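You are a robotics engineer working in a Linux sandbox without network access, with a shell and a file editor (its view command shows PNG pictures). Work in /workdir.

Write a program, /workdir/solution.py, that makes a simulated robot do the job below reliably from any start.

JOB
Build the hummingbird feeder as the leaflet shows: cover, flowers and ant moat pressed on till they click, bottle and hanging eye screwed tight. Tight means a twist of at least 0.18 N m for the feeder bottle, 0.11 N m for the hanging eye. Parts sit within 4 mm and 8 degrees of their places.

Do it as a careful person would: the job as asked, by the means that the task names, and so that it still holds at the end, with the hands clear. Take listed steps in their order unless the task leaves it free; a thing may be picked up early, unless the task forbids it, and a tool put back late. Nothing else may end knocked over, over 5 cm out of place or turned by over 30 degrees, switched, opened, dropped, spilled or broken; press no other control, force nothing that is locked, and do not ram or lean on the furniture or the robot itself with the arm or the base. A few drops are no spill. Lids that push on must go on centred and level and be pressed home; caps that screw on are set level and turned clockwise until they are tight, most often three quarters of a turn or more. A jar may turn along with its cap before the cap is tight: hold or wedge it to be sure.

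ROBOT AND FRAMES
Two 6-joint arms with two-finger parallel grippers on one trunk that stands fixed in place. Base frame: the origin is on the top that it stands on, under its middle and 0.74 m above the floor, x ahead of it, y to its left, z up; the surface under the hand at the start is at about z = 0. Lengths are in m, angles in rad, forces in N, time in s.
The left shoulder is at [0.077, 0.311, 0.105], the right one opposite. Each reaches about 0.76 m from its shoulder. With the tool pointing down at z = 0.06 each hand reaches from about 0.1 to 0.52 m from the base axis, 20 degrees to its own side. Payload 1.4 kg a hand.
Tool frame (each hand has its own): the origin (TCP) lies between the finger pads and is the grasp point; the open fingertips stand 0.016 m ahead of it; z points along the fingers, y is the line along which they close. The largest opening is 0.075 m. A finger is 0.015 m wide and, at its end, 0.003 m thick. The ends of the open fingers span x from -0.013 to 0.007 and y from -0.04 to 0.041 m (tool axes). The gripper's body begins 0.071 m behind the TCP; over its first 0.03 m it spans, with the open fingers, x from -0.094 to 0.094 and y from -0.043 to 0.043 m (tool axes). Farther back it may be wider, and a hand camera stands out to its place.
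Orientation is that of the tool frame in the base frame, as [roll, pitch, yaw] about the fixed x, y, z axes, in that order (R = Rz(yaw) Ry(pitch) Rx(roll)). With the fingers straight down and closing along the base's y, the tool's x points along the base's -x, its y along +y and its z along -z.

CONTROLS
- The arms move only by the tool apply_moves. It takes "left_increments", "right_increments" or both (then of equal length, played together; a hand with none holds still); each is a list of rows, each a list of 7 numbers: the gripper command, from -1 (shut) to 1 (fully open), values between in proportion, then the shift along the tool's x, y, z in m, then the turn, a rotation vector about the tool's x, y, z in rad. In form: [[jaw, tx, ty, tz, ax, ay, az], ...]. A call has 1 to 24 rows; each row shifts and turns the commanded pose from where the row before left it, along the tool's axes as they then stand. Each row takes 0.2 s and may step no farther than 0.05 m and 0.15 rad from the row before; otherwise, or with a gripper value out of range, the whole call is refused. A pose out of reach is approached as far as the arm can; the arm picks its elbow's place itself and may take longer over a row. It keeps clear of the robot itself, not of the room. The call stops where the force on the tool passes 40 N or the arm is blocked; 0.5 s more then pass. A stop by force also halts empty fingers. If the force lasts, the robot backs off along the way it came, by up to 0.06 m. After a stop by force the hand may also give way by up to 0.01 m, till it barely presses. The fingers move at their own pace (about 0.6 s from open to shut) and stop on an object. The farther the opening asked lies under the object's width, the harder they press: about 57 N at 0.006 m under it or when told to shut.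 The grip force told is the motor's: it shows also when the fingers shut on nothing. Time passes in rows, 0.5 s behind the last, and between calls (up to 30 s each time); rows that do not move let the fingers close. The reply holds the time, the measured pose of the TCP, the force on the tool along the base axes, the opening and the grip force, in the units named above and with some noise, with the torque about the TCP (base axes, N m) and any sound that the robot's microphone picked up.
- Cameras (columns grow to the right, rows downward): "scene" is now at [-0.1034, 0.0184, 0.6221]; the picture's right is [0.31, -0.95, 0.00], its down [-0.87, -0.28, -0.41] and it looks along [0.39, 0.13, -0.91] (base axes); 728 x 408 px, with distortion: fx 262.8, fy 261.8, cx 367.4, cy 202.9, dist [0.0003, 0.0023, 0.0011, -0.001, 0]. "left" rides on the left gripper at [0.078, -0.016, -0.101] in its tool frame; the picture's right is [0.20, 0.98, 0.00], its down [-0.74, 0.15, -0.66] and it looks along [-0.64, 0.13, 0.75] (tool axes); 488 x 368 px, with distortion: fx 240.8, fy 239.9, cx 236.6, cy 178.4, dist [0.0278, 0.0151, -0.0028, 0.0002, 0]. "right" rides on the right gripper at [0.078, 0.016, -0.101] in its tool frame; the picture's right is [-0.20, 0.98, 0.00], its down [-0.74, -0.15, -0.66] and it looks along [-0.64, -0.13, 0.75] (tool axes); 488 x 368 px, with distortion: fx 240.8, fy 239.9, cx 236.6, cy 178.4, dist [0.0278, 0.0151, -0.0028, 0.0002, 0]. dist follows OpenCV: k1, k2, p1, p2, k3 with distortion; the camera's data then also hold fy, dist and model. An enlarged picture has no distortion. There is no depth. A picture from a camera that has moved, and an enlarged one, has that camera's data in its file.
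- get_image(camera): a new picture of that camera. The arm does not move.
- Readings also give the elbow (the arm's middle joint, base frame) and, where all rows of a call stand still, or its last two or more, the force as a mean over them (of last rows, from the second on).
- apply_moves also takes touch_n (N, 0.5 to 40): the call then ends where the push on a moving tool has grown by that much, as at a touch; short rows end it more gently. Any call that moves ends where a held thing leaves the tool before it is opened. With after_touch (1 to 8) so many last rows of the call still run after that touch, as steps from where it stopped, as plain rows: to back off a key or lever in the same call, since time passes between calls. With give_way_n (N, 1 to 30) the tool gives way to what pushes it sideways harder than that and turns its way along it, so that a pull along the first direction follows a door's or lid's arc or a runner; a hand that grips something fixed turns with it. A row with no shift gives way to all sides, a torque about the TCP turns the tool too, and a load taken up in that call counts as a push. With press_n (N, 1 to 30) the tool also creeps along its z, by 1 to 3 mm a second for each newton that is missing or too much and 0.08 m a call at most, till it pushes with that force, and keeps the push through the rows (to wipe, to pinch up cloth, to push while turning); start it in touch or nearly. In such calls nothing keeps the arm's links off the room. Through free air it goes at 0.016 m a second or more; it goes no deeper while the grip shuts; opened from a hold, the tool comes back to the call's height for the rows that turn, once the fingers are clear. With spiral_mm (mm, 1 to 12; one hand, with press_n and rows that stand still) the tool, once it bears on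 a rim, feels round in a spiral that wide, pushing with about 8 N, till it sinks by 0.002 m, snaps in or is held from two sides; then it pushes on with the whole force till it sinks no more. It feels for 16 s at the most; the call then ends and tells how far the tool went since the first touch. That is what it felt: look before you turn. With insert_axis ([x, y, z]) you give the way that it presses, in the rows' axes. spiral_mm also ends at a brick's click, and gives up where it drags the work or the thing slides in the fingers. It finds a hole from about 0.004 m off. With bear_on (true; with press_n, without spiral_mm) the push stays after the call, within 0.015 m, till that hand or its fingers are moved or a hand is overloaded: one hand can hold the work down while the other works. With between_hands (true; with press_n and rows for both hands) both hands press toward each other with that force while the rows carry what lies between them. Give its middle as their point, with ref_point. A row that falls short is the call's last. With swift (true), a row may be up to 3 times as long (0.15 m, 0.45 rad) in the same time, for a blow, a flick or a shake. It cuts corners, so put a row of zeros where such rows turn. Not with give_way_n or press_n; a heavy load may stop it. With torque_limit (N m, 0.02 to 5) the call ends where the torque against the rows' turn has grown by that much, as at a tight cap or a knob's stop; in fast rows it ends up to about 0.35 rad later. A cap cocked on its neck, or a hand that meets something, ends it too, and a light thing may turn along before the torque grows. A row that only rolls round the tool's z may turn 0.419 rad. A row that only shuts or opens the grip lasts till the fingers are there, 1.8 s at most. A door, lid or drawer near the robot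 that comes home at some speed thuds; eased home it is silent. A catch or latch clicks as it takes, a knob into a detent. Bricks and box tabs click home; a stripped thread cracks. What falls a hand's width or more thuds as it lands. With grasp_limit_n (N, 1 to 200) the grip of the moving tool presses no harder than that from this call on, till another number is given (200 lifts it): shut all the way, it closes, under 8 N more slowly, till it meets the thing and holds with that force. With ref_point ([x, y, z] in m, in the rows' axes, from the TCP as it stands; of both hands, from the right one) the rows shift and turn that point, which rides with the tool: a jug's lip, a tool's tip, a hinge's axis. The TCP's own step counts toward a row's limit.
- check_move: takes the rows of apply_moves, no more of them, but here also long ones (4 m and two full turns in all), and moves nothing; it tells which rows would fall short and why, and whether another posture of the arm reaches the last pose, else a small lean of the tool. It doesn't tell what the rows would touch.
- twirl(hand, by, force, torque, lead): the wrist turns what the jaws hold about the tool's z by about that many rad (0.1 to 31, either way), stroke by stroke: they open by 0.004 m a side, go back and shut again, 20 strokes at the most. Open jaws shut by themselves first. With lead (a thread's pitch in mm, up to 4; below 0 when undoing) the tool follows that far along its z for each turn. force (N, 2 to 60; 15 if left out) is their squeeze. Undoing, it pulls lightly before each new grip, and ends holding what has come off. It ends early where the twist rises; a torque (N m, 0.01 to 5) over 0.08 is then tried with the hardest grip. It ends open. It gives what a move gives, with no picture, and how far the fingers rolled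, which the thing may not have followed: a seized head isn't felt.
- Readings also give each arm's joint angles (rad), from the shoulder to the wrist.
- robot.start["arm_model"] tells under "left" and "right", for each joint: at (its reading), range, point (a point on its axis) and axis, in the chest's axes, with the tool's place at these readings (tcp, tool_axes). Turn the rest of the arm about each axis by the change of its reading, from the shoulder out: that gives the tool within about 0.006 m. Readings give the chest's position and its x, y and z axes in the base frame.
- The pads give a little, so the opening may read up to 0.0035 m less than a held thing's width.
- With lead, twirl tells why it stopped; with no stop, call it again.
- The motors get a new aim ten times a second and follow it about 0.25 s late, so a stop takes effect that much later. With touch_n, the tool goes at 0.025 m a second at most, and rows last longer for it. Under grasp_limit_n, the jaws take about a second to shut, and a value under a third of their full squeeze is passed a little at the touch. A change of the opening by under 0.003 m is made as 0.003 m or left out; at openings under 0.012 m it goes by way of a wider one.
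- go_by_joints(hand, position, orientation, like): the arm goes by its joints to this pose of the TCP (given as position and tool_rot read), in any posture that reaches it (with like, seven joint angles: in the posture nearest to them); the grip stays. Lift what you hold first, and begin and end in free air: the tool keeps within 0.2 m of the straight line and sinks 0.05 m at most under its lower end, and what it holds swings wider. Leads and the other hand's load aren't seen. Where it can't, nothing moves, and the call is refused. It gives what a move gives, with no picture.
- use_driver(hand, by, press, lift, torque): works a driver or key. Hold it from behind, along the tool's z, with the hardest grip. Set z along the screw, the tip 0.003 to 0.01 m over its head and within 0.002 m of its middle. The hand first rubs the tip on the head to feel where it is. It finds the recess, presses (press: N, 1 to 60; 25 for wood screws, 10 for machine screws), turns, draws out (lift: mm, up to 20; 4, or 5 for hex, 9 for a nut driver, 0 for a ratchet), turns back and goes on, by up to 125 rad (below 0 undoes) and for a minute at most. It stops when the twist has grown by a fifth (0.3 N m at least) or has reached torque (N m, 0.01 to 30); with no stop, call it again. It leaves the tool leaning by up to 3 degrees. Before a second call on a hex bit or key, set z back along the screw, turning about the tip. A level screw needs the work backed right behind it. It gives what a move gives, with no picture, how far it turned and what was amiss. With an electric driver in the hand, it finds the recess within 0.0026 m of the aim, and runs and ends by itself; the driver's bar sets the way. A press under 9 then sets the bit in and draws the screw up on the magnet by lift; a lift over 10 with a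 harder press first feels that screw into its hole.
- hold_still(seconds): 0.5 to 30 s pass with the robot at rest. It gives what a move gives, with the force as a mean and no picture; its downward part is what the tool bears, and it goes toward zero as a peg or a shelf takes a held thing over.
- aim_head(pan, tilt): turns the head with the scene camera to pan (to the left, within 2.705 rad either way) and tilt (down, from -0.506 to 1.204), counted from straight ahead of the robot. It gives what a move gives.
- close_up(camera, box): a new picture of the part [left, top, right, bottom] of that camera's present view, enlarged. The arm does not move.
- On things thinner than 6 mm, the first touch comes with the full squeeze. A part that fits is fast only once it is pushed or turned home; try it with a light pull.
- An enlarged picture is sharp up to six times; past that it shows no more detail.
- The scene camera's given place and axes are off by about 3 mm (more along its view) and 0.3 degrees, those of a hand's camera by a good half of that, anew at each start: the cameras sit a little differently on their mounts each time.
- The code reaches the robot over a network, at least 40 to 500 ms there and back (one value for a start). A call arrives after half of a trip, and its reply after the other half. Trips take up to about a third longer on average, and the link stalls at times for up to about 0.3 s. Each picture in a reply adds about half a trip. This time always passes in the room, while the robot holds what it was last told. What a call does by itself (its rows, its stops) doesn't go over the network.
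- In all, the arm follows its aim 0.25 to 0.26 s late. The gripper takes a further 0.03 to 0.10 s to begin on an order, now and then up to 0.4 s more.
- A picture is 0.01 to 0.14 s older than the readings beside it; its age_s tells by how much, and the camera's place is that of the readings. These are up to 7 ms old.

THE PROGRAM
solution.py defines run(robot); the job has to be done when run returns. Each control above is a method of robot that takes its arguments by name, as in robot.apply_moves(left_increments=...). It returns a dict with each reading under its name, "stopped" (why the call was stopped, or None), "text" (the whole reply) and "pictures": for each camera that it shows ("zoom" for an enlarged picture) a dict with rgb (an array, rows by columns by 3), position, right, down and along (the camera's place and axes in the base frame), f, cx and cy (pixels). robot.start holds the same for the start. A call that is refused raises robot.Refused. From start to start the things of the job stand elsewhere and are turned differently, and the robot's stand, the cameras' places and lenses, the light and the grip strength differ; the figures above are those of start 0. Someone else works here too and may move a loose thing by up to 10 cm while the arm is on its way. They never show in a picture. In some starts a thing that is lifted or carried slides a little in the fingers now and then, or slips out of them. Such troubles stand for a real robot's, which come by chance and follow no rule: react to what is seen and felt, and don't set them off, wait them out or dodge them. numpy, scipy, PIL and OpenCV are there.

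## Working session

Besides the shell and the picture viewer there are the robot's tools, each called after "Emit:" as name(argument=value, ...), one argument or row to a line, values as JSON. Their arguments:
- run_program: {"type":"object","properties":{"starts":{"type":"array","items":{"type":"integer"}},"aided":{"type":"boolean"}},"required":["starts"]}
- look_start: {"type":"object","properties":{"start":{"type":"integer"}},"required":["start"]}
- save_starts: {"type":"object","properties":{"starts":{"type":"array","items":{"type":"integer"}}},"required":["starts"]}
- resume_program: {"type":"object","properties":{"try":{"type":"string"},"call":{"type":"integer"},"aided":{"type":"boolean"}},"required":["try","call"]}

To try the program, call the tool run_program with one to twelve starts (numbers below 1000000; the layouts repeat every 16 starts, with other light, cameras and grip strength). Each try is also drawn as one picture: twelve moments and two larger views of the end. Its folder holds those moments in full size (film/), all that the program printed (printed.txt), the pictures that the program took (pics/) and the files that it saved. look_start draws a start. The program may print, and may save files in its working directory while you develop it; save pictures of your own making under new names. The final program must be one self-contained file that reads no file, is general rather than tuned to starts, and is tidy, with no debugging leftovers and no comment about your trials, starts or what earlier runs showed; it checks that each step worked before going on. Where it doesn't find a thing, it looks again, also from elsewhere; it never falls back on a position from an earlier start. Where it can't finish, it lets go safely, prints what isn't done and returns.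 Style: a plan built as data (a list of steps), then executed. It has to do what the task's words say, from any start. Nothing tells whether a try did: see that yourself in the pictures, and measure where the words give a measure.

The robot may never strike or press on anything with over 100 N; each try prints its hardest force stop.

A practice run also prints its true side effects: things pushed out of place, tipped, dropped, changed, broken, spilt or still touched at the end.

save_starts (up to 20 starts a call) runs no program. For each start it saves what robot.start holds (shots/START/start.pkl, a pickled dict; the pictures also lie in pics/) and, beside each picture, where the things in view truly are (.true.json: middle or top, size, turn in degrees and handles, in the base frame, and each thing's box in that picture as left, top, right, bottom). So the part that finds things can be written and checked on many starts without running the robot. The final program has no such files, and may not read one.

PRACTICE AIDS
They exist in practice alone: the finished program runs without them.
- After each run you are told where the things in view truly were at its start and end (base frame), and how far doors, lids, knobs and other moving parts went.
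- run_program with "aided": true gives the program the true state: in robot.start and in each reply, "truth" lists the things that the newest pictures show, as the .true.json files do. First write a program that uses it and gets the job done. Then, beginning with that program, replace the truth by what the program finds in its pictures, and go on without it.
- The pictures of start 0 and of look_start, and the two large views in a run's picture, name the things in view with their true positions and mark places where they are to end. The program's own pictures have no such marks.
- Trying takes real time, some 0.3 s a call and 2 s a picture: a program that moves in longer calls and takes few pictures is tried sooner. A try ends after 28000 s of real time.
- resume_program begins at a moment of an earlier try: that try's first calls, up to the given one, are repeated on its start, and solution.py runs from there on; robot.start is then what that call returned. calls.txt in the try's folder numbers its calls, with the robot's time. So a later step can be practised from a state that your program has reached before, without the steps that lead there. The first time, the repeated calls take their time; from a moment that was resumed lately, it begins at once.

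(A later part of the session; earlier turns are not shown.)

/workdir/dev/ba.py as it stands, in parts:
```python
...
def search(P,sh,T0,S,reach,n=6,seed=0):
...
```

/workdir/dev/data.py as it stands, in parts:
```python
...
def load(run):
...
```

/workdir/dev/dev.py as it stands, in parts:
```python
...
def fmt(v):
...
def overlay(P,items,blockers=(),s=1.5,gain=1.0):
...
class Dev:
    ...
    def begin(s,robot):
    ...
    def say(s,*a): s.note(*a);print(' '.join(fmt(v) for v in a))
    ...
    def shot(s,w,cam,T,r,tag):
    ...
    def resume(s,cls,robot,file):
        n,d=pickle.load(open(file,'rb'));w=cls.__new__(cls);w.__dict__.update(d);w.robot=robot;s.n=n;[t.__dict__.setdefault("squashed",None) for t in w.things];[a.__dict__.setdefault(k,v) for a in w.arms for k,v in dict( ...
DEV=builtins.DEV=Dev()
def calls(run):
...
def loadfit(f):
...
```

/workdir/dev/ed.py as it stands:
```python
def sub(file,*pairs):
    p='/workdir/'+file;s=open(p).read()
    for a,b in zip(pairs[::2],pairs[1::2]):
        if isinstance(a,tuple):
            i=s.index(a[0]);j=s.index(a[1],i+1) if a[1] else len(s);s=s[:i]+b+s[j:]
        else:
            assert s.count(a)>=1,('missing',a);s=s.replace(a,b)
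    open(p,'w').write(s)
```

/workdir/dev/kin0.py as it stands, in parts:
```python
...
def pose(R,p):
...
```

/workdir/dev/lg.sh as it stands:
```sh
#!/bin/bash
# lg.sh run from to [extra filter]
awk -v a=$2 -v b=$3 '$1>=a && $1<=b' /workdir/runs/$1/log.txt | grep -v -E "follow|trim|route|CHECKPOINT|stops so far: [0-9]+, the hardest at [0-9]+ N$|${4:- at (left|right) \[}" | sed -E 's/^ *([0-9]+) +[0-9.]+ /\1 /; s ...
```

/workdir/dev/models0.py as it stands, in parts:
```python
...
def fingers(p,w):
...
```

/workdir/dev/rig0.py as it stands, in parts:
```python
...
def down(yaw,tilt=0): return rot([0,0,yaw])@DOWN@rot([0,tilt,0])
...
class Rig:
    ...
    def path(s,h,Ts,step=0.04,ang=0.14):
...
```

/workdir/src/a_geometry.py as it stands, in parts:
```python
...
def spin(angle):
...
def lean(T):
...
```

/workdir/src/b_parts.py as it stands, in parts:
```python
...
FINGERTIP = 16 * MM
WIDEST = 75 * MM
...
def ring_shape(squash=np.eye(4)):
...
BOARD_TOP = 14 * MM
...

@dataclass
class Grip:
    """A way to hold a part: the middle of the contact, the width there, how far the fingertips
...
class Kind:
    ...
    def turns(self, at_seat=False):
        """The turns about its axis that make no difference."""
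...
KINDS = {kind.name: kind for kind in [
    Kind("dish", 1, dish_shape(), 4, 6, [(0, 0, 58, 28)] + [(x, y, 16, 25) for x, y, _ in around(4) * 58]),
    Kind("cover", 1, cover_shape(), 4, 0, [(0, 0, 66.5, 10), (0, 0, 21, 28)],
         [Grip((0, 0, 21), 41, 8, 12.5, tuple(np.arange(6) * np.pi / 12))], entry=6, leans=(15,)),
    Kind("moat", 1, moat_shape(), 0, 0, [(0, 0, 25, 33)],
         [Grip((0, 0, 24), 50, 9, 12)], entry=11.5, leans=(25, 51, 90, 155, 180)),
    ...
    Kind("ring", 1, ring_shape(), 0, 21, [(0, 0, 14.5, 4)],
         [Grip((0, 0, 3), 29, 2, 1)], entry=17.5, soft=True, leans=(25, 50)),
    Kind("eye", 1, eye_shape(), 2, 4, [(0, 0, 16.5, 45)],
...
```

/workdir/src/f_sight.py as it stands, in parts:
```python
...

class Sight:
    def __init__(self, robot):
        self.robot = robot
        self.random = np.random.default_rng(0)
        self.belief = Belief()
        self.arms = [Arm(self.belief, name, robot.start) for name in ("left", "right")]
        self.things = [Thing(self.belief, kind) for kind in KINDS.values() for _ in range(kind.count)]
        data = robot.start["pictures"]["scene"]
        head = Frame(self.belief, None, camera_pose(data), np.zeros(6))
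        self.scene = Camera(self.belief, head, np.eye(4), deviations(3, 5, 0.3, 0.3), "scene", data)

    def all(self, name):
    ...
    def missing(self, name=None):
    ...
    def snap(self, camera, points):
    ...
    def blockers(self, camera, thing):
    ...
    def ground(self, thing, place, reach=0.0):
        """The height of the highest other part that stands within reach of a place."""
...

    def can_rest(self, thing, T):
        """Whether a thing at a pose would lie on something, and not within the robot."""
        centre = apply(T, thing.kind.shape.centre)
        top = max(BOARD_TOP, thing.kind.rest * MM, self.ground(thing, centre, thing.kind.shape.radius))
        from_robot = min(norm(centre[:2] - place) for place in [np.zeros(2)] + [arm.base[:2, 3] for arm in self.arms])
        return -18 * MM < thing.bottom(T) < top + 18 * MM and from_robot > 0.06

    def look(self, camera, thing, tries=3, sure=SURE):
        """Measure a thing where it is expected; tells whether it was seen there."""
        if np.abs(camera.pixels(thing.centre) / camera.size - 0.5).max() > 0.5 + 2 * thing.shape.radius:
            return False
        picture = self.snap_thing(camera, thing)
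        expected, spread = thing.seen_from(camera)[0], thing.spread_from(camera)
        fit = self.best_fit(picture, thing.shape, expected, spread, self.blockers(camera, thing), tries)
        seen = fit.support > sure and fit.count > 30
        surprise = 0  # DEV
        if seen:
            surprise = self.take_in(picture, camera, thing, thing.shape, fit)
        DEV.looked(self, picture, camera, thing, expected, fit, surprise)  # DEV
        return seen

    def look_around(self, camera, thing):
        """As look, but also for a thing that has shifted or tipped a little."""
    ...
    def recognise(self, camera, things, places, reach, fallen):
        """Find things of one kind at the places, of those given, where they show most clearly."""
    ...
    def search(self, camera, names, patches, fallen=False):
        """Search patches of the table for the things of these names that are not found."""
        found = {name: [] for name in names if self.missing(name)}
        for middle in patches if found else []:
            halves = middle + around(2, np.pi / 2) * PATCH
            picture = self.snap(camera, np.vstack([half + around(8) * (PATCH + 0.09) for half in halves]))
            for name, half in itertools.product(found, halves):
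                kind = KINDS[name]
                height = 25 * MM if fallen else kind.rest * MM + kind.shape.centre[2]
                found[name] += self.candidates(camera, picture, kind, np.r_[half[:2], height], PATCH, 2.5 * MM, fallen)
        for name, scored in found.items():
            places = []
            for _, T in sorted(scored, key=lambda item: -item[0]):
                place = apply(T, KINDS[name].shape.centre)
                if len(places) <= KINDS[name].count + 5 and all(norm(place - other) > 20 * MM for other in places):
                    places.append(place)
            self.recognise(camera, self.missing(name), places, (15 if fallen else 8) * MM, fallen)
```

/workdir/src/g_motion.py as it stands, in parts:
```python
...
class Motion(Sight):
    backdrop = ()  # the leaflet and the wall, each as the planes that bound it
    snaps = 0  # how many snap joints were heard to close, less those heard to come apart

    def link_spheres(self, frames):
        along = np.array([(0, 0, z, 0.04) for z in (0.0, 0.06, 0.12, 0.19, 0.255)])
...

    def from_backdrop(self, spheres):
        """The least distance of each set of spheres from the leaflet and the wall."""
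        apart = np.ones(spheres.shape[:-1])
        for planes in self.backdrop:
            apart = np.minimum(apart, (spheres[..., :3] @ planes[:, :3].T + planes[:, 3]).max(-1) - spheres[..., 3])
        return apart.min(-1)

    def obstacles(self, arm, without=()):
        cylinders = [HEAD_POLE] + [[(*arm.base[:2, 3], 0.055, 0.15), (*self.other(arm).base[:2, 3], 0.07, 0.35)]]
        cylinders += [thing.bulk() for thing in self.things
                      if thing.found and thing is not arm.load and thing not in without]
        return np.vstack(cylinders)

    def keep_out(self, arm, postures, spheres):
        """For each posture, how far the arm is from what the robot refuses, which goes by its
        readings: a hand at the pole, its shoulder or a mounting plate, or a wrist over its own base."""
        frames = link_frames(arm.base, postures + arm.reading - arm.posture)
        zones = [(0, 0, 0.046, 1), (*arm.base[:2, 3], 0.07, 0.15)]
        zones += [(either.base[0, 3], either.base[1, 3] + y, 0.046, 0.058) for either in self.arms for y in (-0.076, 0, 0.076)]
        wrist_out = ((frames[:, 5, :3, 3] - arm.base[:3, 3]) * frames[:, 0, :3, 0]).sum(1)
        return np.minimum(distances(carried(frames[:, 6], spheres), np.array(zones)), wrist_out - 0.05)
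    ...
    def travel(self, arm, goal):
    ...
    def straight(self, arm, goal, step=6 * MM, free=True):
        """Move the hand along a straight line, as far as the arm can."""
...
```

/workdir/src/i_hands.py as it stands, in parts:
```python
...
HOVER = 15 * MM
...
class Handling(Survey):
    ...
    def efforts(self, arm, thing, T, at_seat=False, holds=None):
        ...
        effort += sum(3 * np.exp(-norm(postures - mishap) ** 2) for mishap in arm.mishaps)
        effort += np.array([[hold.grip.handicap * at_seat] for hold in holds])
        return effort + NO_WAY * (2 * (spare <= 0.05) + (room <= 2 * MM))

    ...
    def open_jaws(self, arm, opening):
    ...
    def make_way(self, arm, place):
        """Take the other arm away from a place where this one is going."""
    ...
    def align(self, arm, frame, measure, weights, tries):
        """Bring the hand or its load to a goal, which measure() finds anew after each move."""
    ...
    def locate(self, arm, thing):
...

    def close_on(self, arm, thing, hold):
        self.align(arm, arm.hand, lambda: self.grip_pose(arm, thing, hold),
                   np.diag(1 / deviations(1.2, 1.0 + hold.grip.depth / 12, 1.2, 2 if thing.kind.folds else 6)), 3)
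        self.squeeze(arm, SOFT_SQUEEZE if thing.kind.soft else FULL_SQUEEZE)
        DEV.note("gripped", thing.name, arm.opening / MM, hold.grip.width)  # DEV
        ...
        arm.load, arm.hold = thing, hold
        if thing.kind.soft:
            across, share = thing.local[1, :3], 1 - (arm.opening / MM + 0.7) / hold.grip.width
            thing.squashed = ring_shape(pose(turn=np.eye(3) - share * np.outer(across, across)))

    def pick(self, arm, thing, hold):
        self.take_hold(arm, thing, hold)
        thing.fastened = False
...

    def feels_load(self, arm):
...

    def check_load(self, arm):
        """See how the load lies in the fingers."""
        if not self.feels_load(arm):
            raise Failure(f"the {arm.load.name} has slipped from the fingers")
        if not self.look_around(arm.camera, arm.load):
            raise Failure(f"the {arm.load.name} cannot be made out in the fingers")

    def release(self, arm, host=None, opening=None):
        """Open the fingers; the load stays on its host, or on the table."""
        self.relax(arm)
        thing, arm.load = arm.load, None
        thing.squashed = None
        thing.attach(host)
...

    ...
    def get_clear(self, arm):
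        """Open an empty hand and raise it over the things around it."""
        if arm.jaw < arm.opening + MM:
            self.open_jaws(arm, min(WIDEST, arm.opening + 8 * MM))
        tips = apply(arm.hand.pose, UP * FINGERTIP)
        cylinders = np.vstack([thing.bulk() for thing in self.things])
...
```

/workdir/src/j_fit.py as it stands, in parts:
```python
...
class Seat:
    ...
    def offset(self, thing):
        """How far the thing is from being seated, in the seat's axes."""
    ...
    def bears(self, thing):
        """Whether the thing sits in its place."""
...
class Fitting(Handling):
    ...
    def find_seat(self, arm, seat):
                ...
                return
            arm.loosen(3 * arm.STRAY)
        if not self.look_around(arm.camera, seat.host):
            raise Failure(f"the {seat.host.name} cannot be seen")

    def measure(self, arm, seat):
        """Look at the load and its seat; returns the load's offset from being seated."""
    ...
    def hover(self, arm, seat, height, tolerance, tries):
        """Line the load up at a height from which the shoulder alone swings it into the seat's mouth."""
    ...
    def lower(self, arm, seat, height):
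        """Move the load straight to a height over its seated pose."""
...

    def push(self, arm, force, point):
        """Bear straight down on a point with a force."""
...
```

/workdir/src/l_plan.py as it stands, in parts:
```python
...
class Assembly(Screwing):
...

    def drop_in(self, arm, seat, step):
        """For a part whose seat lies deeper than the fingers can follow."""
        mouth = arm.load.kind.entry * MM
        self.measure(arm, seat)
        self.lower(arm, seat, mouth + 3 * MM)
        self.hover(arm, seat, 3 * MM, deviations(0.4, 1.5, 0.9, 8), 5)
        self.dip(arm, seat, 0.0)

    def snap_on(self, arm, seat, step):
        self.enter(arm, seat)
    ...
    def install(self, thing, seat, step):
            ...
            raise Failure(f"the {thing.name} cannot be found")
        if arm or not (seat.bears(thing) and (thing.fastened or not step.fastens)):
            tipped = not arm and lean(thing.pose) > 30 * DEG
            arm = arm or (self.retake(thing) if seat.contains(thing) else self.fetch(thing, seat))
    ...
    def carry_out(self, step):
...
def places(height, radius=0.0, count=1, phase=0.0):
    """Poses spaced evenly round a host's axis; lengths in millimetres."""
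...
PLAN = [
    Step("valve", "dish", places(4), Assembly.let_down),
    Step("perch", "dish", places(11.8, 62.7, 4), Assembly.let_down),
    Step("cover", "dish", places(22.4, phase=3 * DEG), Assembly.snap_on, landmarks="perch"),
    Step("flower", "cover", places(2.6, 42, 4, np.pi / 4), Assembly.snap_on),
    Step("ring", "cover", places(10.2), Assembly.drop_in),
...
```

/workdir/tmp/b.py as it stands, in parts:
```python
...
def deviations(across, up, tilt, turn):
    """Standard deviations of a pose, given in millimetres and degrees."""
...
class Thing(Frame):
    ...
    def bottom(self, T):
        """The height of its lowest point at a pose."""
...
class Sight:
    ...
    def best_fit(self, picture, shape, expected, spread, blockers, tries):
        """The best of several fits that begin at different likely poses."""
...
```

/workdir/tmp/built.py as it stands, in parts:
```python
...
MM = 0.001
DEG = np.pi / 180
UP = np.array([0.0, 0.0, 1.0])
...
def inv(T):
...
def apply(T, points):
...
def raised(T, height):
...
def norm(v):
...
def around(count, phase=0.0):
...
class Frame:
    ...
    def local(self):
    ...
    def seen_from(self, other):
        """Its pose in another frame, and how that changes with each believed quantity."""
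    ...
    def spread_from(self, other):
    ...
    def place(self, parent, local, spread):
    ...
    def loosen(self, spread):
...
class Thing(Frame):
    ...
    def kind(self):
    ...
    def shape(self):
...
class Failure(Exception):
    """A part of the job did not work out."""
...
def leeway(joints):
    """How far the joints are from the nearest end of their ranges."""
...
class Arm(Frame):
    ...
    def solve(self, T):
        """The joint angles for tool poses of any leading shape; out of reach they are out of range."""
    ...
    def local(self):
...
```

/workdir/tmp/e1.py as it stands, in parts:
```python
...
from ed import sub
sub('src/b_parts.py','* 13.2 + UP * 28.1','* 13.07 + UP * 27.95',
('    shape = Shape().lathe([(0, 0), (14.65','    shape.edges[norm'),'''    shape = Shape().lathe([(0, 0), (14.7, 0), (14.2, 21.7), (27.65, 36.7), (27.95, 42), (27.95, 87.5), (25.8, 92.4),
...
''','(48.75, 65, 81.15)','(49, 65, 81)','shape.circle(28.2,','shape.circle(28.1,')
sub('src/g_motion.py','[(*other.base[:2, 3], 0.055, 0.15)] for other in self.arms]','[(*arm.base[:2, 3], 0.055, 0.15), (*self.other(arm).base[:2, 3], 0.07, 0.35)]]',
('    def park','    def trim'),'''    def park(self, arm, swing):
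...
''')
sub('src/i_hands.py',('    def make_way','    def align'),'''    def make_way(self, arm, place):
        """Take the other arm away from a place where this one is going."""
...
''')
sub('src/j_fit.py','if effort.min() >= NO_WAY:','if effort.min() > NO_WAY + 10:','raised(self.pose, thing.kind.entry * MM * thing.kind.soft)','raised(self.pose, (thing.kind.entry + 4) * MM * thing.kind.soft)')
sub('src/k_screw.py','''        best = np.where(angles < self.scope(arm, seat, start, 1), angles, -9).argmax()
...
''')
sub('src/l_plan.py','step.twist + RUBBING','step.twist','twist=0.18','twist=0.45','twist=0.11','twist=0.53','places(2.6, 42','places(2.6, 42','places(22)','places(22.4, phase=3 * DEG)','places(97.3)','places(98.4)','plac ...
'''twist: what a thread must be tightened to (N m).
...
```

```bash
cd /workdir && ls runs/035_start55/fits | grep -E "ring|fail" | grep -v pk | awk -F_ '$1>=587' | tr '\n' ' '; echo; ls runs/035_start60/fits | grep -E "ring|fail" | grep -v pk | awk -F_ '$1>=568' | tr '\n' ' '; echo; W=140 bash dev/lg.sh 035_start55 590 800 | grep -v -E "recognise.*\[\]$" | head -30; W=140 bash dev/lg.sh 035_start60 545 575
```

```text
0587_ring.jpg 0588_ring.jpg 0589_ring.jpg 0590_missring.jpg 0591_fail_scene.jpg 0592_fail_left.jpg 0593_fail_right.jpg 0618_missring.jpg 0619_missring.jpg 0620_missring.jpg 0621_missring.jpg 0622_missring.jpg 0623_missring.jpg 0624_missring.jpg 0641_missring.jpg 0642_missring.jpg 0643_missring.jpg 0644_missring.jpg 0645_missring.jpg 0646_missring.jpg 0647_missring.jpg 0664_missring.jpg 0665_missring.jpg 0666_missring.jpg 0667_missring.jpg 0668_missring.jpg 0669_missring.jpg 0670_missring.jpg 0683_missring.jpg 0684_missring.jpg 0685_missring.jpg 0686_missring.jpg 0687_missring.jpg 0689_ring.jpg 0692_ring.jpg 0693_ring.jpg 0695_ring.jpg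 0696_ring.jpg 0697_ring.jpg 0698_fail_scene.jpg 0699_fail_left.jpg 0700_fail_right.jpg 0705_fail_scene.jpg 0706_fail_left.jpg 0707_fail_right.jpg 0710_fail_scene.jpg 0711_fail_left.jpg 0712_fail_right.jpg 0715_fail_scene.jpg 0716_fail_left.jpg 0717_fail_right.jpg 0720_fail_scene.jpg 0721_fail_left.jpg 0722_fail_right.jpg 0725_fail_scene.jpg 0726_fail_left.jpg 0727_fail_right.jpg 0730_fail_scene.jpg 0731_fail_left.jpg 0732_fail_right.jpg 
0572_ring.jpg 0573_fail_scene.jpg 0574_fail_left.jpg 0575_fail_right.jpg 0581_ring.jpg 0582_ring.jpg 0583_ring.jpg 0584_fail_scene.jpg 0585_fail_left.jpg 0586_fail_right.jpg 0591_ring.jpg 0593_ring.jpg 0595_ring.jpg 0598_fail_scene.jpg 0599_fail_left.jpg 0600_fail_right.jpg 0610_ring.jpg 0611_ring.jpg 0612_ring.jpg 0613_missring.jpg 0614_fail_scene.jpg 0615_fail_left.jpg 0616_fail_right.jpg 0647_missring.jpg 0648_missring.jpg 0649_missring.jpg 0650_missring.jpg 0651_missring.jpg 0652_missring.jpg 0653_missring.jpg 0667_ring.jpg 0669_ring.jpg 0670_fail_scene.jpg 0671_fail_left.jpg 0672_fail_right.jpg 0675_fail_scene.jpg 0676_fail_left.jpg 0677_fail_right.jpg 0679_fail_scene.jpg 0680_fail_left.jpg 0681_fail_right.jpg 0683_fail_scene.jpg 0684_fail_left.jpg 0685_fail_right.jpg 
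590 FAILURE the ring is not where it was
602 .look scene eye sup 0.94 133 sur 24 d [-0.1 -1.3 0.5] [-0.4 -0.0 -0.2] at [307.4 409.2 4.0] 0.16
603 .look scene bottle sup 0.96 559 sur 17 d [-0.2 -1.2 0.1] [-0.2 -2.6 -4.1] at [321.3 462.2 4.0] 0.06
604 .look scene moat sup 0.92 546 sur 1 d [0.7 0.2 1.4] [-0.1 -0.7 -0.6] at [220.3 -268.2 -0.1] 0.18
605 .look scene dish sup 0.83 257 sur 18 d [-0.9 -0.3 -0.8] [0.2 -0.0 0.2] at [289.3 153.1 5.5] 0.09
688 recognise scene ring True [152.5 432.5 25.0] [7.1]
689 recognise scene ring True [457.5 262.5 25.0] [7.5 7.0 6.9 8.4]
689 .look scene ring sup 0.84 78 sur 0 d [0.0 0.0 0.0] [0.0 0.0 0.0] at [474.8 266.6 3.0] 50.29
692 .look left ring sup 0.48 169 sur 0 d [5.2 -2.7 5.3] [-13.1 -4.3 -4.9] at [474.8 266.6 3.0] 50.29
693 .look left ring sup 0.82 147 sur 25 d [1.4 -0.4 -1.1] [-19.8 -2.9 -3.7] at [473.7 267.7 2.5] 30.20
693 CARRY ring 1014.25 left 0.90 False
695 .look left ring sup 0.15 179 sur 0 d [-1.5 3.5 2.2] [-0.0 0.6 0.3] at [473.7 267.7 2.5] 30.20
696 .look left ring sup 0.30 179 sur 0 d [1.9 4.3 -6.6] [9.0 3.8 6.4] at [473.7 267.7 2.5] 30.20
697 .look left ring sup 0.78 137 sur 64 d [-22.7 -15.2 46.0] [12.7 0.2 5.8] at [512.3 257.1 -29.5] 43.98
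697 FAILURE the ring does not lie as it did
704 CARRY ring 1079.86 left 0.90 False
704 FAILURE neither hand can bring the ring to its place
709 CARRY ring 1079.86 left 0.90 False
709 FAILURE neither hand can bring the ring to its place
714 CARRY ring 1079.86 left 0.90 False
714 FAILURE neither hand can bring the ring to its place
719 CARRY ring 1079.86 left 0.90 False
719 FAILURE neither hand can bring the ring to its place
724 CARRY ring 1079.86 left 0.90 False
724 FAILURE neither hand can bring the ring to its place
729 CARRY ring 1079.86 left 0.90 False
729 FAILURE neither hand can bring the ring to its place
547 .look left cover sup 0.96 743 sur 9 d [-0.1 -1.0 -0.9] [0.0 0.0 0.0] at [-0.1 0.0 22.5] 0.11
548 .look left flower sup 0.97 188 sur 1 d [0.0 -0.4 -0.4] [-0.1 -0.0 -0.2] at [-29.7 29.7 2.6] 0.08
548 off flower [0.0 0.0 0.0] [-0.1 0.0 0.1] 5
548 CARRY ring 1.67 left 0.10 False
550 .look left ring sup 0.90 359 sur 4 d [-0.0 0.0 0.8] [-0.6 -2.3 2.0] at [400.7 315.2 20.8] 0.33
550   align [0.3 0.7 -0.2] [-0.4 -0.3 -2.3] [0.1 0.3 -0.0 -0.2 -0.1 -0.8]
552 .look left ring sup 0.88 367 sur 1 d [-0.1 0.0 0.1] [-0.3 0.5 -0.4] at [400.7 315.2 20.9] 0.43
552   align [1.5 0.6 0.7] [0.1 -0.5 0.1] [1.2 0.5 0.6 0.1 -0.4 0.0]
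554 .look left ring sup 0.89 363 sur 6 d [0.4 0.1 0.2] [-0.3 0.8 -0.7] at [400.8 315.2 20.8] 0.50
554   align [0.0 0.5 0.8] [0.1 -0.2 0.7] [0.0 0.4 0.7 0.0 -0.2 0.1]
556 gripped ring 24.40 29
558 .look left ring sup 0.45 330 sur 0 d [1.5 -4.1 2.8] [-1.5 -2.2 -8.0] at [2.8 -0.6 17.5] 0.60
559 .look left ring sup 0.69 327 sur 42 d [1.5 -5.4 11.7] [-6.4 -2.1 -7.2] at [-0.4 1.5 29.5] 9.62
561 .look left ring sup 0.64 328 sur 3 d [-0.0 -0.1 0.8] [-0.4 -0.6 0.9] at [-0.7 1.6 30.0] 0.40
562 .look left cover sup 0.89 678 sur 1 d [-0.2 -0.2 -0.1] [0.1 0.1 0.1] at [-0.1 0.0 22.5] 0.07
562   offset [1.4 0.3 32.2] [-0.3 -0.2 -0.0]
564 .look left ring sup 0.66 331 sur 1 d [0.0 -0.1 0.3] [-0.1 -0.3 0.5] at [-0.7 1.6 30.1] 0.27
565 .look left cover sup 0.89 661 sur 0 d [0.0 -0.0 0.0] [0.1 0.1 0.1] at [-0.1 0.0 22.5] 0.06
565   offset [0.4 0.2 21.2] [0.0 -0.2 0.0]
565   align [-0.1 -0.3 -0.7] [-0.4 -0.3 -0.0] [-0.0 -1.1 -0.5 -0.6 -0.5 -0.0]
571 .look left cover sup 0.91 767 sur 0 d [-0.1 0.0 0.1] [0.1 0.1 0.1] at [-0.1 0.0 22.5] 0.06
572 .look left ring sup 0.59 243 sur 110 d [2.2 7.1 -2.5] [-8.8 -13.2 -12.3] at [-3.6 -2.2 16.5] 19.86
572 off ring [-3.6 -2.2 6.3] [16.4 11.2 -0.0] 5
572 FAILURE the ring does not sit in its place
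```

```bash
cd /workdir && python3 mont.py tmp/m.png 3 0.6 runs/035_start55/fits/0587_ring.jpg runs/035_start55/fits/0589_ring.jpg runs/035_start55/fits/0580_ring.jpg runs/035_start60/fits/0572_ring.jpg runs/035_start60/fits/0583_ring.jpg runs/035_start60/fits/0554_ring.jpg
```

```text
(no output)
```

View /workdir/tmp/m.png

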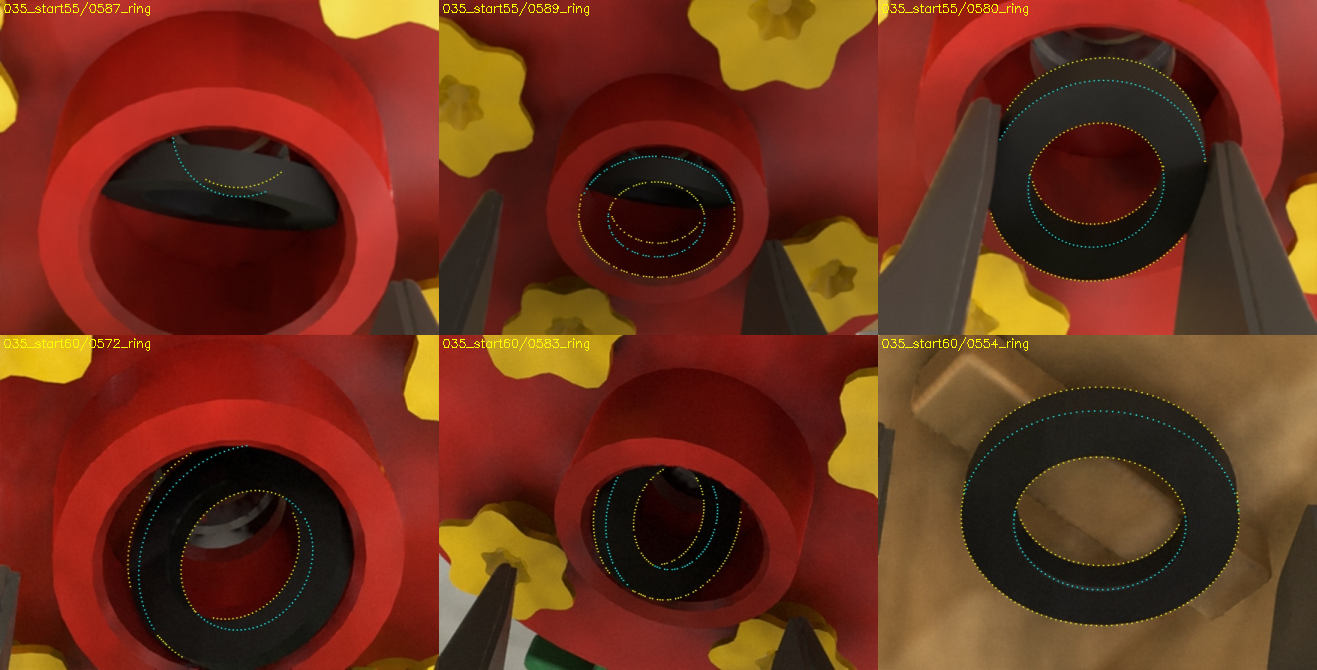

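```bash
cd /workdir && cat > tmp/r1.py <<'EOF'
import sys;sys.path.insert(0,'/workdir/dev')
from dev import *
from l_plan import *
class W(Sight):
    def __init__(s,k): s.random=np.random.default_rng(k)
ims=[]
for f in ['035_start55/fits/0589','035_start55/fits/0588','035_start60/fits/0572','035_start60/fits/0583','035_start56/fits/XX']:
    if 'XX' in f:
        n=[l.split()[0] for l in open('runs/035_start56/log.txt') if 'off ring' in l][0];f=f'035_start56/fits/{int(n):04d}'
    d=loadfit(f'runs/{f}_ring.pkl');C=[T for n,T in d['others'] if n=='cover'][0];sh=KINDS['ring'].shape
    for lift,dev,tries in((0,(6,9,33,14),60),(7,(2,4,28,1),40)):
        E=C@pose(UP*(10.2+lift)*MM);R=np.kron(np.eye(2),C[:3,:3]);S=R@np.diag(deviations(*dev)**2)@R.T
        out=[];t0=time.time()
        for k in range(5):
            fit=W(k).best_fit(d['P'],sh,E,S,d['block'],tries);L=inv(C)@fit.pose
            out.append(f"{fit.support:.2f}/{fit.count} {fmt(L[:3,3]/MM)} t{lean(L)/DEG:.0f} h{np.arctan2(-L[1,2],-L[0,2])/DEG:.0f}")
        print(f,lift,'%.1fs'%((time.time()-t0)/5),' | '.join(out))
    ims.append(overlay(d['P'],[(sh,fit.pose)],d['block'],s=.6))
cv2.imwrite('tmp/m.png',np.hstack(ims))
EOF
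python3 tmp/r1.py
```

```text
035_start55/fits/0589 0 2.4s 0.49/306 [0.7 2.1 26.9] t4 h65 | 0.68/126 [2.1 5.7 21.4] t47 h64 | 0.62/127 [2.0 5.9 21.5] t47 h64 | 0.67/159 [4.2 10.6 27.3] t68 h66 | 0.61/127 [2.0 5.7 21.3] t47 h64
035_start55/fits/0589 7 2.0s 0.42/305 [0.4 1.3 25.8] t4 h59 | 0.66/135 [1.9 5.4 20.8] t47 h64 | 0.74/149 [1.6 4.8 19.4] t64 h65 | 0.73/138 [1.8 5.1 19.8] t65 h65 | 0.66/160 [4.5 10.5 27.3] t68 h66
035_start55/fits/0588 0 2.5s 0.74/139 [2.2 5.6 21.3] t47 h64 | 0.83/56 [9.0 -26.1 -13.7] t67 h67 | 0.70/142 [2.0 5.4 20.9] t47 h64 | 0.73/137 [2.0 5.3 20.7] t47 h64 | 0.57/143 [0.4 4.0 24.8] t132 h-116
035_start55/fits/0588 7 1.9s 0.44/323 [0.8 2.6 27.3] t3 h71 | 0.73/140 [1.9 5.1 20.4] t47 h64 | 0.73/141 [1.9 5.0 20.4] t47 h64 | 0.77/136 [1.9 5.1 20.4] t47 h64 | 0.75/141 [1.9 5.1 20.4] t47 h64
035_start60/fits/0572 0 0.6s 0.71/293 [-3.6 -3.2 18.3] t56 h-138 | 0.76/293 [-3.6 -3.2 18.4] t56 h-138 | 0.81/294 [-3.6 -3.2 18.3] t56 h-138 | 0.82/292 [-1.1 -0.9 20.6] t124 h42 | 0.78/288 [-3.5 -3.1 18.6] t56 h-138
035_start60/fits/0572 7 0.2s 0.81/295 [-3.6 -3.2 18.4] t56 h-138 | 0.60/233 [-4.1 -2.3 15.8] t20 h125 | 0.80/296 [-3.6 -3.2 18.5] t56 h-138 | 0.60/234 [-4.1 -2.3 15.7] t20 h126 | 0.60/234 [-4.1 -2.3 15.7] t20 h126
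035_start60/fits/0583 0 0.6s 0.76/244 [-2.6 -2.9 17.9] t56 h-136 | 0.78/242 [-2.6 -2.8 18.0] t56 h-137 | 0.78/241 [-2.6 -2.7 18.0] t56 h-137 | 0.78/236 [-2.6 -2.9 17.9] t56 h-136 | 0.79/240 [-2.6 -2.8 18.0] t56 h-136
035_start60/fits/0583 7 0.4s 0.78/242 [-2.6 -2.6 18.1] t56 h-137 | 0.78/242 [-2.6 -2.7 18.1] t56 h-137 | 0.77/240 [-2.6 -2.7 18.1] t56 h-137 | 0.78/242 [-2.6 -2.6 18.1] t56 h-137 | 0.78/243 [-2.6 -2.7 18.1] t56 h-137
035_start56/fits/0525 0 0.5s 0.80/181 [0.5 1.4 10.8] t5 h-111 | 0.75/183 [0.6 1.6 11.1] t5 h-103 | 0.80/185 [0.5 1.5 11.0] t5 h-102 | 0.76/182 [0.6 1.6 11.1] t5 h-102 | 0.80/180 [0.5 1.5 11.0] t5 h-101
035_start56/fits/0525 7 0.1s 0.78/185 [0.5 1.5 11.0] t5 h-102 | 0.77/185 [0.6 1.5 11.0] t5 h-102 | 0.78/184 [0.5 1.5 11.0] t5 h-100 | 0.78/182 [0.5 1.5 11.0] t5 h-101 | 0.79/183 [0.5 1.5 11.0] t5 h-101
```

```bash
cd /workdir && cat > tmp/r1.py <<'EOF'
import sys;sys.path.insert(0,'/workdir/dev')
from dev import *
from l_plan import *
import glob
F=['035_start55/fits/0589','035_start55/fits/0588','035_start60/fits/0583']
for g in sorted(glob.glob('runs/03[135]_*/log.txt')):
    F+=[f'{g.split("/")[1]}/fits/{int(l.split()[0]):04d}' for l in open(g) if 'off ring' in l]
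for f in F:
    if not os.path.exists(f'runs/{f}_ring.pkl'): continue
    d=loadfit(f'runs/{f}_ring.pkl');C=[T for n,T in d['others'] if n=='cover'][0];sh=KINDS['ring'].shape
    R=np.kron(np.eye(2),C[:3,:3]);S=lambda *dev:2*R@np.diag(deviations(*dev)**2)@R.T
    E=C@pose(UP*10.2*MM);t0=time.time()
    flat=d['P'].fit(sh,E,S(.7,2,3,1),d['block'])
    fits=[d['P'].fit(sh,E@spin(turn)@pose([0,4*MM,8*MM],[tilt,0,0]),S(1,1.5,8,8),d['block'],3*MM) for turn in KINDS['ring'].turns() for tilt in(.5,.8,1.1)]
    fit=max(fits,key=lambda f:f.worth);L=inv(C)@fit.pose
    print(f,f'flat {flat.support:.2f}/{flat.count}',f"lean {fit.support:.2f}/{fit.count} {fmt(L[:3,3]/MM)} t{lean(L)/DEG:.0f} h{np.arctan2(-L[1,2],-L[0,2])/DEG:.0f}",'%.1fs'%(time.time()-t0))
EOF
python3 tmp/r1.py
```

```text
035_start55/fits/0589 flat 0.38/62 lean 0.71/147 [2.1 5.3 20.2] t65 h65 2.1s
035_start55/fits/0588 flat 0.12/156 lean 0.79/138 [1.9 5.0 20.3] t47 h64 2.2s
035_start60/fits/0583 flat 0.22/178 lean 0.80/240 [-2.6 -2.8 18.0] t56 h-137 2.0s
033_start34/fits/0205 flat 0.85/152 lean 0.35/308 [-1.4 2.4 20.4] t27 h155 2.2s
033_start38/fits/0158 flat 0.82/186 lean 0.81/163 [0.3 0.9 9.7] t5 h-105 2.2s
033_start39/fits/0262 flat 0.81/181 lean 0.35/280 [-1.0 0.7 17.0] t28 h100 2.2s
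033_start42/fits/0152 flat 0.84/183 lean 0.34/279 [2.3 0.4 18.2] t28 h61 2.3s
035_start51/fits/0554 flat 0.85/186 lean 0.33/222 [-0.3 -1.1 12.3] t66 h-101 2.3s
035_start56/fits/0525 flat 0.79/187 lean 0.76/183 [0.6 1.5 11.0] t5 h-102 2.3s
035_start57/fits/0618 flat 0.81/183 lean 0.38/278 [-0.4 -1.2 16.8] t28 h-171 2.3s
035_start58/fits/0520 flat 0.77/183 lean 0.32/303 [1.8 1.2 19.4] t29 h41 2.3s
035_start60/fits/0572 flat 0.14/189 lean 0.81/294 [-3.6 -3.2 18.4] t56 h-138 2.5s
035_start61/fits/0546 flat 0.77/187 lean 0.78/189 [0.6 2.0 11.2] t5 h-116 2.3s
035_start62/fits/0550 flat 0.80/178 lean 0.79/161 [1.0 0.1 11.7] t3 h-144 2.3s
035_start63/fits/0845 flat 0.84/122 lean 0.40/272 [2.1 -0.4 19.9] t27 h16 2.1s
035_start77/fits/0557 flat 0.81/157 lean 0.83/176 [0.7 -0.1 10.0] t4 h-94 2.2s
035_start78/fits/0461 flat 0.82/185 lean 0.36/276 [0.4 -1.5 16.9] t27 h-39 2.2s
035_start79/fits/0826 flat 0.77/122 lean 0.42/103 [6.3 2.2 17.8] t48 h3 2.0s
```

```bash
cd /workdir && cat > tmp/rg2.py <<'EOF'
import re,glob,sys,numpy as np
num=lambda s:[float(x) for x in re.findall(r'-?\d+\.?\d*',s)]
for f in sorted(sum([glob.glob(f'runs/{p}_*/log.txt') for p in sys.argv[1:]],[])):
    L=open(f).read().split('\n')
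    for i,l in enumerate(L):
        if 'gripped ring' in l:
            off=None;z0=z=None;inh=None
            for x in L[i:i+300]:
                if 'FAILURE' in x: break
                if ' offset ' in x: off=num(x.split('offset')[1]);z0=z
                if 'look' in x and 'ring' in x: inh=num(x.split(' at ')[1]);sup=x.split('sup')[1][:5]
                if re.search(r' at (left|right) \[',x):
                    a=num(x.split(' at ')[1])
                    if a[9]>35 and off:
                        d=np.subtract(z,z0);ring=off[2]+d[2]-17.85
                        res=[y for y in L[i:i+300] if 'off ring' in y or 'FAILURE' in y][:1]
                        print(f[5:17],sup,'hover',off[:3],'dip',d.round(1),'ring over top %.1f'%ring,'tips %.1f'%(ring+inh[2]-16),'side',np.round(np.add(off[:2],0),1),'rel',np.round(np.subtract(a[:3],z),1),res and res[0][12:42]);break
                    z=a[:3]
EOF
python3 tmp/rg2.py 035 033 031 030
```

```text
030_start1/l  0.68 hover [-0.2, 0.4, 19.6] dip [-0.4 -0.4 -3. ] ring over top -1.2 tips 1.6 side [-0.2  0.4] rel [-2.  -3.6  1. ] off ring [-0.0 1.0 0.0] [-3.5 
030_start2/l  0.73 hover [0.3, -0.2, 18.8] dip [-1.  -0.7 -2.1] ring over top -1.1 tips 1.3 side [ 0.3 -0.2] rel [-0.9 -2.8  0.9] off ring [-0.8 -0.5 -0.9] [0.0
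030_start3/l  0.61 hover [0.2, -0.0, 19.4] dip [-0.1  0.5 -3.2] ring over top -1.6 tips 0.7 side [0.2 0. ] rel [-1.7 -3.5  1.3] off ring [-0.0 0.0 -1.5] [-2.9
030_start4/l  0.71 hover [0.0, -0.0, 20.0] dip [ 0.   0.2 -2.2] ring over top -0.0 tips 1.1 side [0. 0.] rel [-0.5 -1.3  0.3] off ring [-0.1 -0.4 -0.9] [-1.
031_start25/  0.63 hover [0.4, -0.0, 20.0] dip [-0.1  1.  -4.1] ring over top -1.9 tips 1.6 side [0.4 0. ] rel [-1.7 -2.1  0.8] off ring [-1.1 0.4 -0.2] [-1.8
031_start8/l  0.67 hover [0.5, 0.0, 19.7] dip [ 0.3 -0.2 -0.2] ring over top 1.6 tips 0.8 side [0.5 0. ] rel [0.5 0.3 0.9] off ring [-0.1 -0.4 0.2] [0.2 
033_start34/  0.82 hover [0.3, -0.4, 20.4] dip [ 0.2  0.4 -2.3] ring over top 0.2 tips 1.2 side [ 0.3 -0.4] rel [ 0.1 -4.8  1.1] off ring [0.2 -0.7 -1.0] [0.1 
033_start38/  0.88 hover [0.4, -0.2, 20.2] dip [-0.4 -0.4 -2.4] ring over top -0.0 tips 3.7 side [ 0.4 -0.2] rel [0.2 0.3 0.1] off ring [0.4 1.1 -0.1] [-3.9 
033_start39/  0.89 hover [-0.3, -0.8, 21.1] dip [ 0.1 -1.2 -2. ] ring over top 1.2 tips 5.2 side [-0.3 -0.8] rel [ 0.   0.1 -0.1] off ring [0.2 0.9 -0.6] [-3.7 
033_start42/  0.90 hover [0.2, -0.9, 21.6] dip [-0.4  0.8 -4.7] ring over top -1.0 tips 2.8 side [ 0.2 -0.9] rel [0. 0. 0.] off ring [0.2 1.4 0.0] [-4.4 0
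035_start51/  0.88 hover [0.5, -0.8, 21.4] dip [ 0.1 -0.2 -2.8] ring over top 0.8 tips 4.2 side [ 0.5 -0.8] rel [-0.1  0.   0.1] off ring [0.0 0.9 -0.1] [-3.9 
035_start55/  0.79 hover [0.1, -0.3, 20.9] dip [-1.1  0.1 -5.7] ring over top -2.7 tips 1.8 side [ 0.1 -0.3] rel [-0.9 -2.8  0.2] FAILURE the ring is not where 
035_start56/  0.86 hover [0.4, -0.5, 20.7] dip [-0.3 -0.3 -2.7] ring over top 0.1 tips 3.2 side [ 0.4 -0.5] rel [0. 0. 0.] off ring [0.4 1.0 0.1] [-4.7 1
035_start57/  0.88 hover [0.3, -0.6, 21.0] dip [-0.6  0.6 -4.2] ring over top -1.0 tips 1.9 side [ 0.3 -0.6] rel [-1.1 -3.8  1.1] off ring [-1.3 0.3 0.2] [-2.3 
035_start58/  0.88 hover [-0.0, -0.3, 20.1] dip [-0.6  0.7 -3.7] ring over top -1.5 tips 1.7 side [ 0.  -0.3] rel [-0.2 -0.2  0. ] off ring [0.2 0.7 -1.1] [-3.6 
035_start60/  0.66 hover [0.4, 0.2, 21.2] dip [-0.2  0.  -3.4] ring over top -0.0 tips 14.1 side [0.4 0.2] rel [ 0.1  0.  -0.1] off ring [-3.6 -2.2 6.3] [16.4
035_start61/  0.84 hover [-0.3, -0.2, 20.1] dip [-0.7  0.  -2.4] ring over top -0.2 tips 4.0 side [-0.3 -0.2] rel [-0.2 -0.6 -0.1] off ring [0.3 1.0 -0.6] [-3.7 
035_start62/  0.77 hover [0.1, -0.5, 20.4] dip [-0.1  0.1 -3.2] ring over top -0.7 tips 0.5 side [ 0.1 -0.5] rel [ 1.  -2.5  1.8] off ring [-0.2 0.4 -0.0] [0.1 
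035_start63/  0.81 hover [0.6, 0.4, 22.1] dip [-0.6 -1.  -1.8] ring over top 2.5 tips 5.1 side [0.6 0.4] rel [-0.2 -0.5  0. ] off ring [0.4 0.8 1.1] [-2.4 1
035_start77/  0.85 hover [0.1, -1.0, 20.5] dip [-0.3 -0.8 -3.6] ring over top -0.9 tips 2.3 side [ 0.1 -1. ] rel [0.1 0.3 0. ] off ring [0.7 -0.1 -0.1] [-2.7
035_start78/  0.86 hover [0.1, -0.1, 20.1] dip [-0.6  0.1 -4.8] ring over top -2.5 tips 0.2 side [ 0.1 -0.1] rel [ 2.3 -2.   2.5] off ring [0.9 -0.6 -0.7] [1.5 
035_start79/  0.79 hover [-0.1, 0.3, 20.2] dip [ 0.3  1.1 -2.3] ring over top 0.1 tips 2.9 side [-0.1  0.3] rel [0. 0. 0.] off ring [0.3 -0.1 0.3] [-2.2 
```

```bash
cd /workdir && cat > tmp/e.py <<'EOF'
import sys;sys.path.insert(0,'/workdir/dev')
from ed import sub
# backdrop moves to Sight
sub('src/g_motion.py',
'''    backdrop = ()  # the leaflet and the wall, each as the planes that bound it
''','',
('    def from_backdrop(self','    def obstacles('),'')
sub('src/f_sight.py',
'''class Sight:
''','''class Sight:
    backdrop = ()  # the leaflet and the wall, each as the planes that bound it

''',
('    def can_rest(self','    def look(self'),'''    def from_backdrop(self, spheres):
        """The least distance of each set of spheres from the leaflet and the wall."""
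        apart = np.ones(spheres.shape[:-1])
        for planes in self.backdrop:
            apart = np.minimum(apart, (spheres[..., :3] @ planes[:, :3].T + planes[:, 3]).max(-1) - spheres[..., 3])
        return apart.min(-1)

    def can_rest(self, thing, T):
        """Whether a thing at a pose would lie on something, and not within the robot."""
        centre = apply(T, thing.kind.shape.centre)
        top = max(BOARD_TOP, thing.kind.rest * MM, self.ground(thing, centre, thing.kind.shape.radius))
        from_robot = min(norm(centre[:2] - place) for place in [np.zeros(2)] + [arm.base[:2, 3] for arm in self.arms])
        return -18 * MM < thing.bottom(T) < top + 18 * MM and from_robot > 0.06

    def is_printed(self, camera, place):
        """Whether the camera sees the leaflet behind a place, so that a thing there may be only a picture."""
        ray = place - camera.pose[:3, 3]
        return self.from_backdrop(np.array([[*(place - ray * place[2] / ray[2]), 0]])) < 0

''',
'''                if len(places) <= KINDS[name].count + 5 and all(norm(place - other) > 20 * MM for other in places):
                    places.append(place)
            self.recognise(camera, self.missing(name), places, ''','''                if all(norm(place - other) > 20 * MM for other in places) and not (fallen and self.is_printed(camera, place)):
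                    places.append(place)
            self.recognise(camera, self.missing(name), places[:KINDS[name].count + 6], ''')
sub('src/b_parts.py','[Grip((0, 0, 3), 29, 2, 1)]','[Grip((0, 0, 3), 29, 2, 2)]')
sub('src/i_hands.py',
'''                   np.diag(1 / deviations(1.2, 1.0 + hold.grip.depth / 12, 1.2, 2 if thing.kind.folds else 6)), 3)
''','''                   np.diag(1 / deviations(1.2, up, 1.2, 2 if thing.kind.folds else 6)), 3)
''',
'''    def close_on(self, arm, thing, hold):
''','''    def close_on(self, arm, thing, hold):
        up = 0.6 if thing.kind.soft else 1.0 + hold.grip.depth / 12
''',
('        if thing.kind.soft:\n            across, share','    def pick('),'\n',
('    def check_load(self','    def release('),'''    def check_load(self, arm):
        """See how the load lies in the fingers."""
        thing = arm.load
        if not self.feels_load(arm):
            raise Failure(f"the {thing.name} has slipped from the fingers")
        if thing.kind.soft:
            across, share = thing.local[1, :3], 1 - (arm.opening / MM + 0.7) / arm.hold.grip.width
            thing.squashed = ring_shape(pose(turn=np.eye(3) - share * np.outer(across, across)))
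        if not self.look_around(arm.camera, thing):
            raise Failure(f"the {thing.name} cannot be made out in the fingers")

''',
'''        if arm.jaw < arm.opening + MM:
            self.open_jaws(arm, min(WIDEST, arm.opening + 8 * MM))
''','''        if not arm.jaw:
            self.open_jaws(arm, min(WIDEST, max(arm.opening + 5 * MM, 13 * MM)))
''',
'''        effort += np.array([[hold.grip.handicap * at_seat] for hold in holds])
''','''        effort += np.array([[hold.grip.handicap + 2.5 * (hold.slant < -0.3)] for hold in holds]) * at_seat
''')
sub('src/j_fit.py',
'''    def push(self, arm, force, point):''','''    def look_into(self, arm, thing, seat):
        """Look how a ring has come to rest in its seat: flat, or leaning on the wall."""
        self.find_seat(arm, seat)
        camera, stances = arm.camera, [(seat.local, deviations(0.5, 2, 3, 1))]
        stances += [(seat.local @ spin(turn) @ pose([0, 4 * MM, 8 * MM], [tilt, 0, 0]), deviations(1, 1.5, 8, 8))
                    for turn in thing.kind.turns() for tilt in (0.5, 0.8, 1.1)]
        picture = self.snap(camera, apply(seat.pose, UP * 10 * MM) + around(8) @ camera.pose[:3, :3].T * 24 * MM)

        def worth(stance):
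            thing.place(seat.host, *stance)
            expected, spread = thing.seen_from(camera)[0], 2 * thing.spread_from(camera)
            return picture.fit(thing.shape, expected, spread, self.blockers(camera, thing), 3 * stance[1][0]).worth

        thing.place(seat.host, *max(stances, key=worth))
        self.locate(arm, thing)

    def tamp(self, thing, seat):
        """With shut fingers, tip over a ring that leans within its seat, and push its high side down."""
        x, y, _ = -(inv(seat.pose) @ thing.pose)[:3, 2] * np.sign(thing.pose[2, 2])
        tips = apply(spin(np.arctan2(y, x)), np.array(TAMPING) * MM)
        grip = Grip((0, 0, 0), 0, 0, 0)
        paths = [np.array([pose(tip) @ grip.hand(np.arctan2(y, x) + side, 0.3) for tip in tips])
                 for side in (np.pi / 2, -np.pi / 2)]
        arm, path = max(itertools.product(self.arms, paths), key=lambda way: leeway(way[0].solve(seat.pose @ way[1])).min()
                        - norm(seat.pose[:2, 3] - way[0].base[:2, 3]) * 3)
        self.make_way(arm, thing.centre)
        arm.jaw = 0.0
        self.travel(arm, arm.solve(raised(seat.pose @ path[0], HOVER)))
        self.align(arm, arm.hand, lambda: self.find_seat(arm, seat) @ raised(path[0], HOVER), np.diag(1 / deviations(2, 4, 2, 4)), 2)
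        self.align(arm, arm.hand, lambda: self.find_seat(arm, seat) @ path[0], np.diag(1 / deviations(0.8, 1.5, 2, 4)), 3)
        for hand in [*path[1:], path[0]]:
            self.straight(arm, seat.pose @ hand, 3 * MM, free=False)
            DEV.shot(self, arm.camera, thing.centre, 0.03, "tamp")  # DEV
        self.open_jaws(arm, 50 * MM)
        self.look_into(arm, thing, seat)

    def push(self, arm, force, point):''',
'''                return
            arm.loosen(3 * arm.STRAY)
        if not self.look_around(arm.camera, seat.host):
            raise Failure(f"the {seat.host.name} cannot be seen")
''','''                return seat.pose
            arm.loosen(3 * arm.STRAY)
        if not self.look_around(arm.camera, seat.host):
            raise Failure(f"the {seat.host.name} cannot be seen")
        return seat.pose
''',
'''@dataclass
class Seat:''','''# The fingertips' way over a seat (mm) that lays a leaning ring flat; x points to the ring's high side
TAMPING = [(0, 0, 28), (0, 0, 18), (7.5, 0, 17), (7.5, 0, 5)]


@dataclass
class Seat:''')
sub('src/l_plan.py',
('    def drop_in(self','    def snap_on('),'''    def drop_in(self, arm, seat, step):
        """For a part whose seat is too narrow for the fingers; they stay just above its rim."""
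        self.measure(arm, seat)
        height = FINGERTIP + 4.4 * MM - arm.load.local[2, 3]
        self.lower(arm, seat, (arm.load.kind.entry + 2) * MM + height)
        self.hover(arm, seat, height, deviations(0.4, 0.9, 0.9, 8), 6)

''',
'''        if thing.kind.soft:
            thing.place(seat.host, seat.local, deviations(0.5, 2, 3, 1))
        self.find_seat(arm, seat)
        self.locate(arm, thing)
''','''        if thing.kind.soft:
            self.look_into(arm, thing, seat)
        else:
            self.find_seat(arm, seat)
            self.locate(arm, thing)
''',
'''        if arm or not (seat.bears(thing) and (thing.fastened or not step.fastens)):
''','''        if not arm and thing.kind.soft and norm(seat.offset(thing)[:2]) < 7.5 * MM and not seat.bears(thing):
            self.tamp(thing, seat)
        elif arm or not (seat.bears(thing) and (thing.fastened or not step.fastens)):
''')
sub('dev/dev.py','return w\nDEV','w.__dict__.pop("backdrop") if len(w.backdrop[0])==4 and isinstance(w.backdrop[0],tuple) else 0;return w\nDEV')
EOF
python3 tmp/e.py && cat > solution.py <<'EOF'
import sys;sys.path.insert(0,'/workdir/dev')
from dev import *
from l_plan import *
DEV.maxfails=4
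def run(robot):
    n=int(os.getcwd().split('start')[-1].split('_')[0]) if 'start' in os.getcwd() else 0
    print(os.getcwd())
    w=DEV.resume(Assembly,DEV.begin(robot),open('/workdir/tmp/cp.txt').read().strip())
    ring=w.all('ring')[0];seat=Seat(w.all('cover')[0],PLAN[4].places[0])
    w.look_into(w.arms[0],ring,seat);DEV.say(seat.offset(ring)[:3]/MM,lean(ring.pose)/DEG)
    w.carry_out(PLAN[4]);DEV.say(seat.offset(ring)[:3]/MM,lean(ring.pose)/DEG)
EOF
echo /workdir/runs/035_start55/cp_fail590.pkl > tmp/cp.txt; cat dev/drops.py; python3 dev/build.py tmp/built.py
```

```text
"""Test harness: lets a carried part fall on purpose, to practise the recovery."""
from dev import *
import l_plan
from l_plan import *
class Clumsy(Assembly):
    drops=();phase=None
    def pick(s,*a):
        s.phase='lift'
        try: super().pick(*a)
        finally: s.phase=None
    def present(s,*a):
        s.phase='carry'
        try: super().present(*a)
        finally: s.phase=None
    def lower(s,*a):
        s.phase='seat'
        try: super().lower(*a)
        finally: s.phase=None
    def play(s,arm,aims,**o):
        if s.drops and arm.load and len(aims)>3 and s.drops[0][:2]==(arm.load.name,s.phase):
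            k=max(2,int(len(aims)*s.drops[0][2]));DEV.say('DROP',s.drops.pop(0))
            super().play(arm,aims[:k-1]);arm.jaw=min(WIDEST,arm.hold.grip.width*MM+7*MM)
            super().play(arm,[aims[k-1]]*3);DEV.say('from',arm.load.centre/MM);arm.jaw=0.0;super().play(arm,[aims[k-1]]);arm.lose_aim();return True
        return super().play(arm,aims,**o)
def start_number(): return int(re.search(r'start(\d+)',os.getcwd()).group(1))
def practise(robot,parts,drops,w=None):
    if w is None:
        w=Clumsy(DEV.begin(robot));w.prepare();DEV.checkpoint(w,'cal')
    w.drops=list(drops)
    for step in PLAN:
        n=parts.count(step.part)
        if n:
            step=Step(**{**step.__dict__,'places':step.places[:4],'landmarks':step.landmarks if parts.count('perch')==4 else ''})
            try: w.carry_out(step);DEV.say('done',step.part)
            except Failure as f:
                DEV.say('GAVE UP',step.part);break
    w.finish()
2348 lines
```

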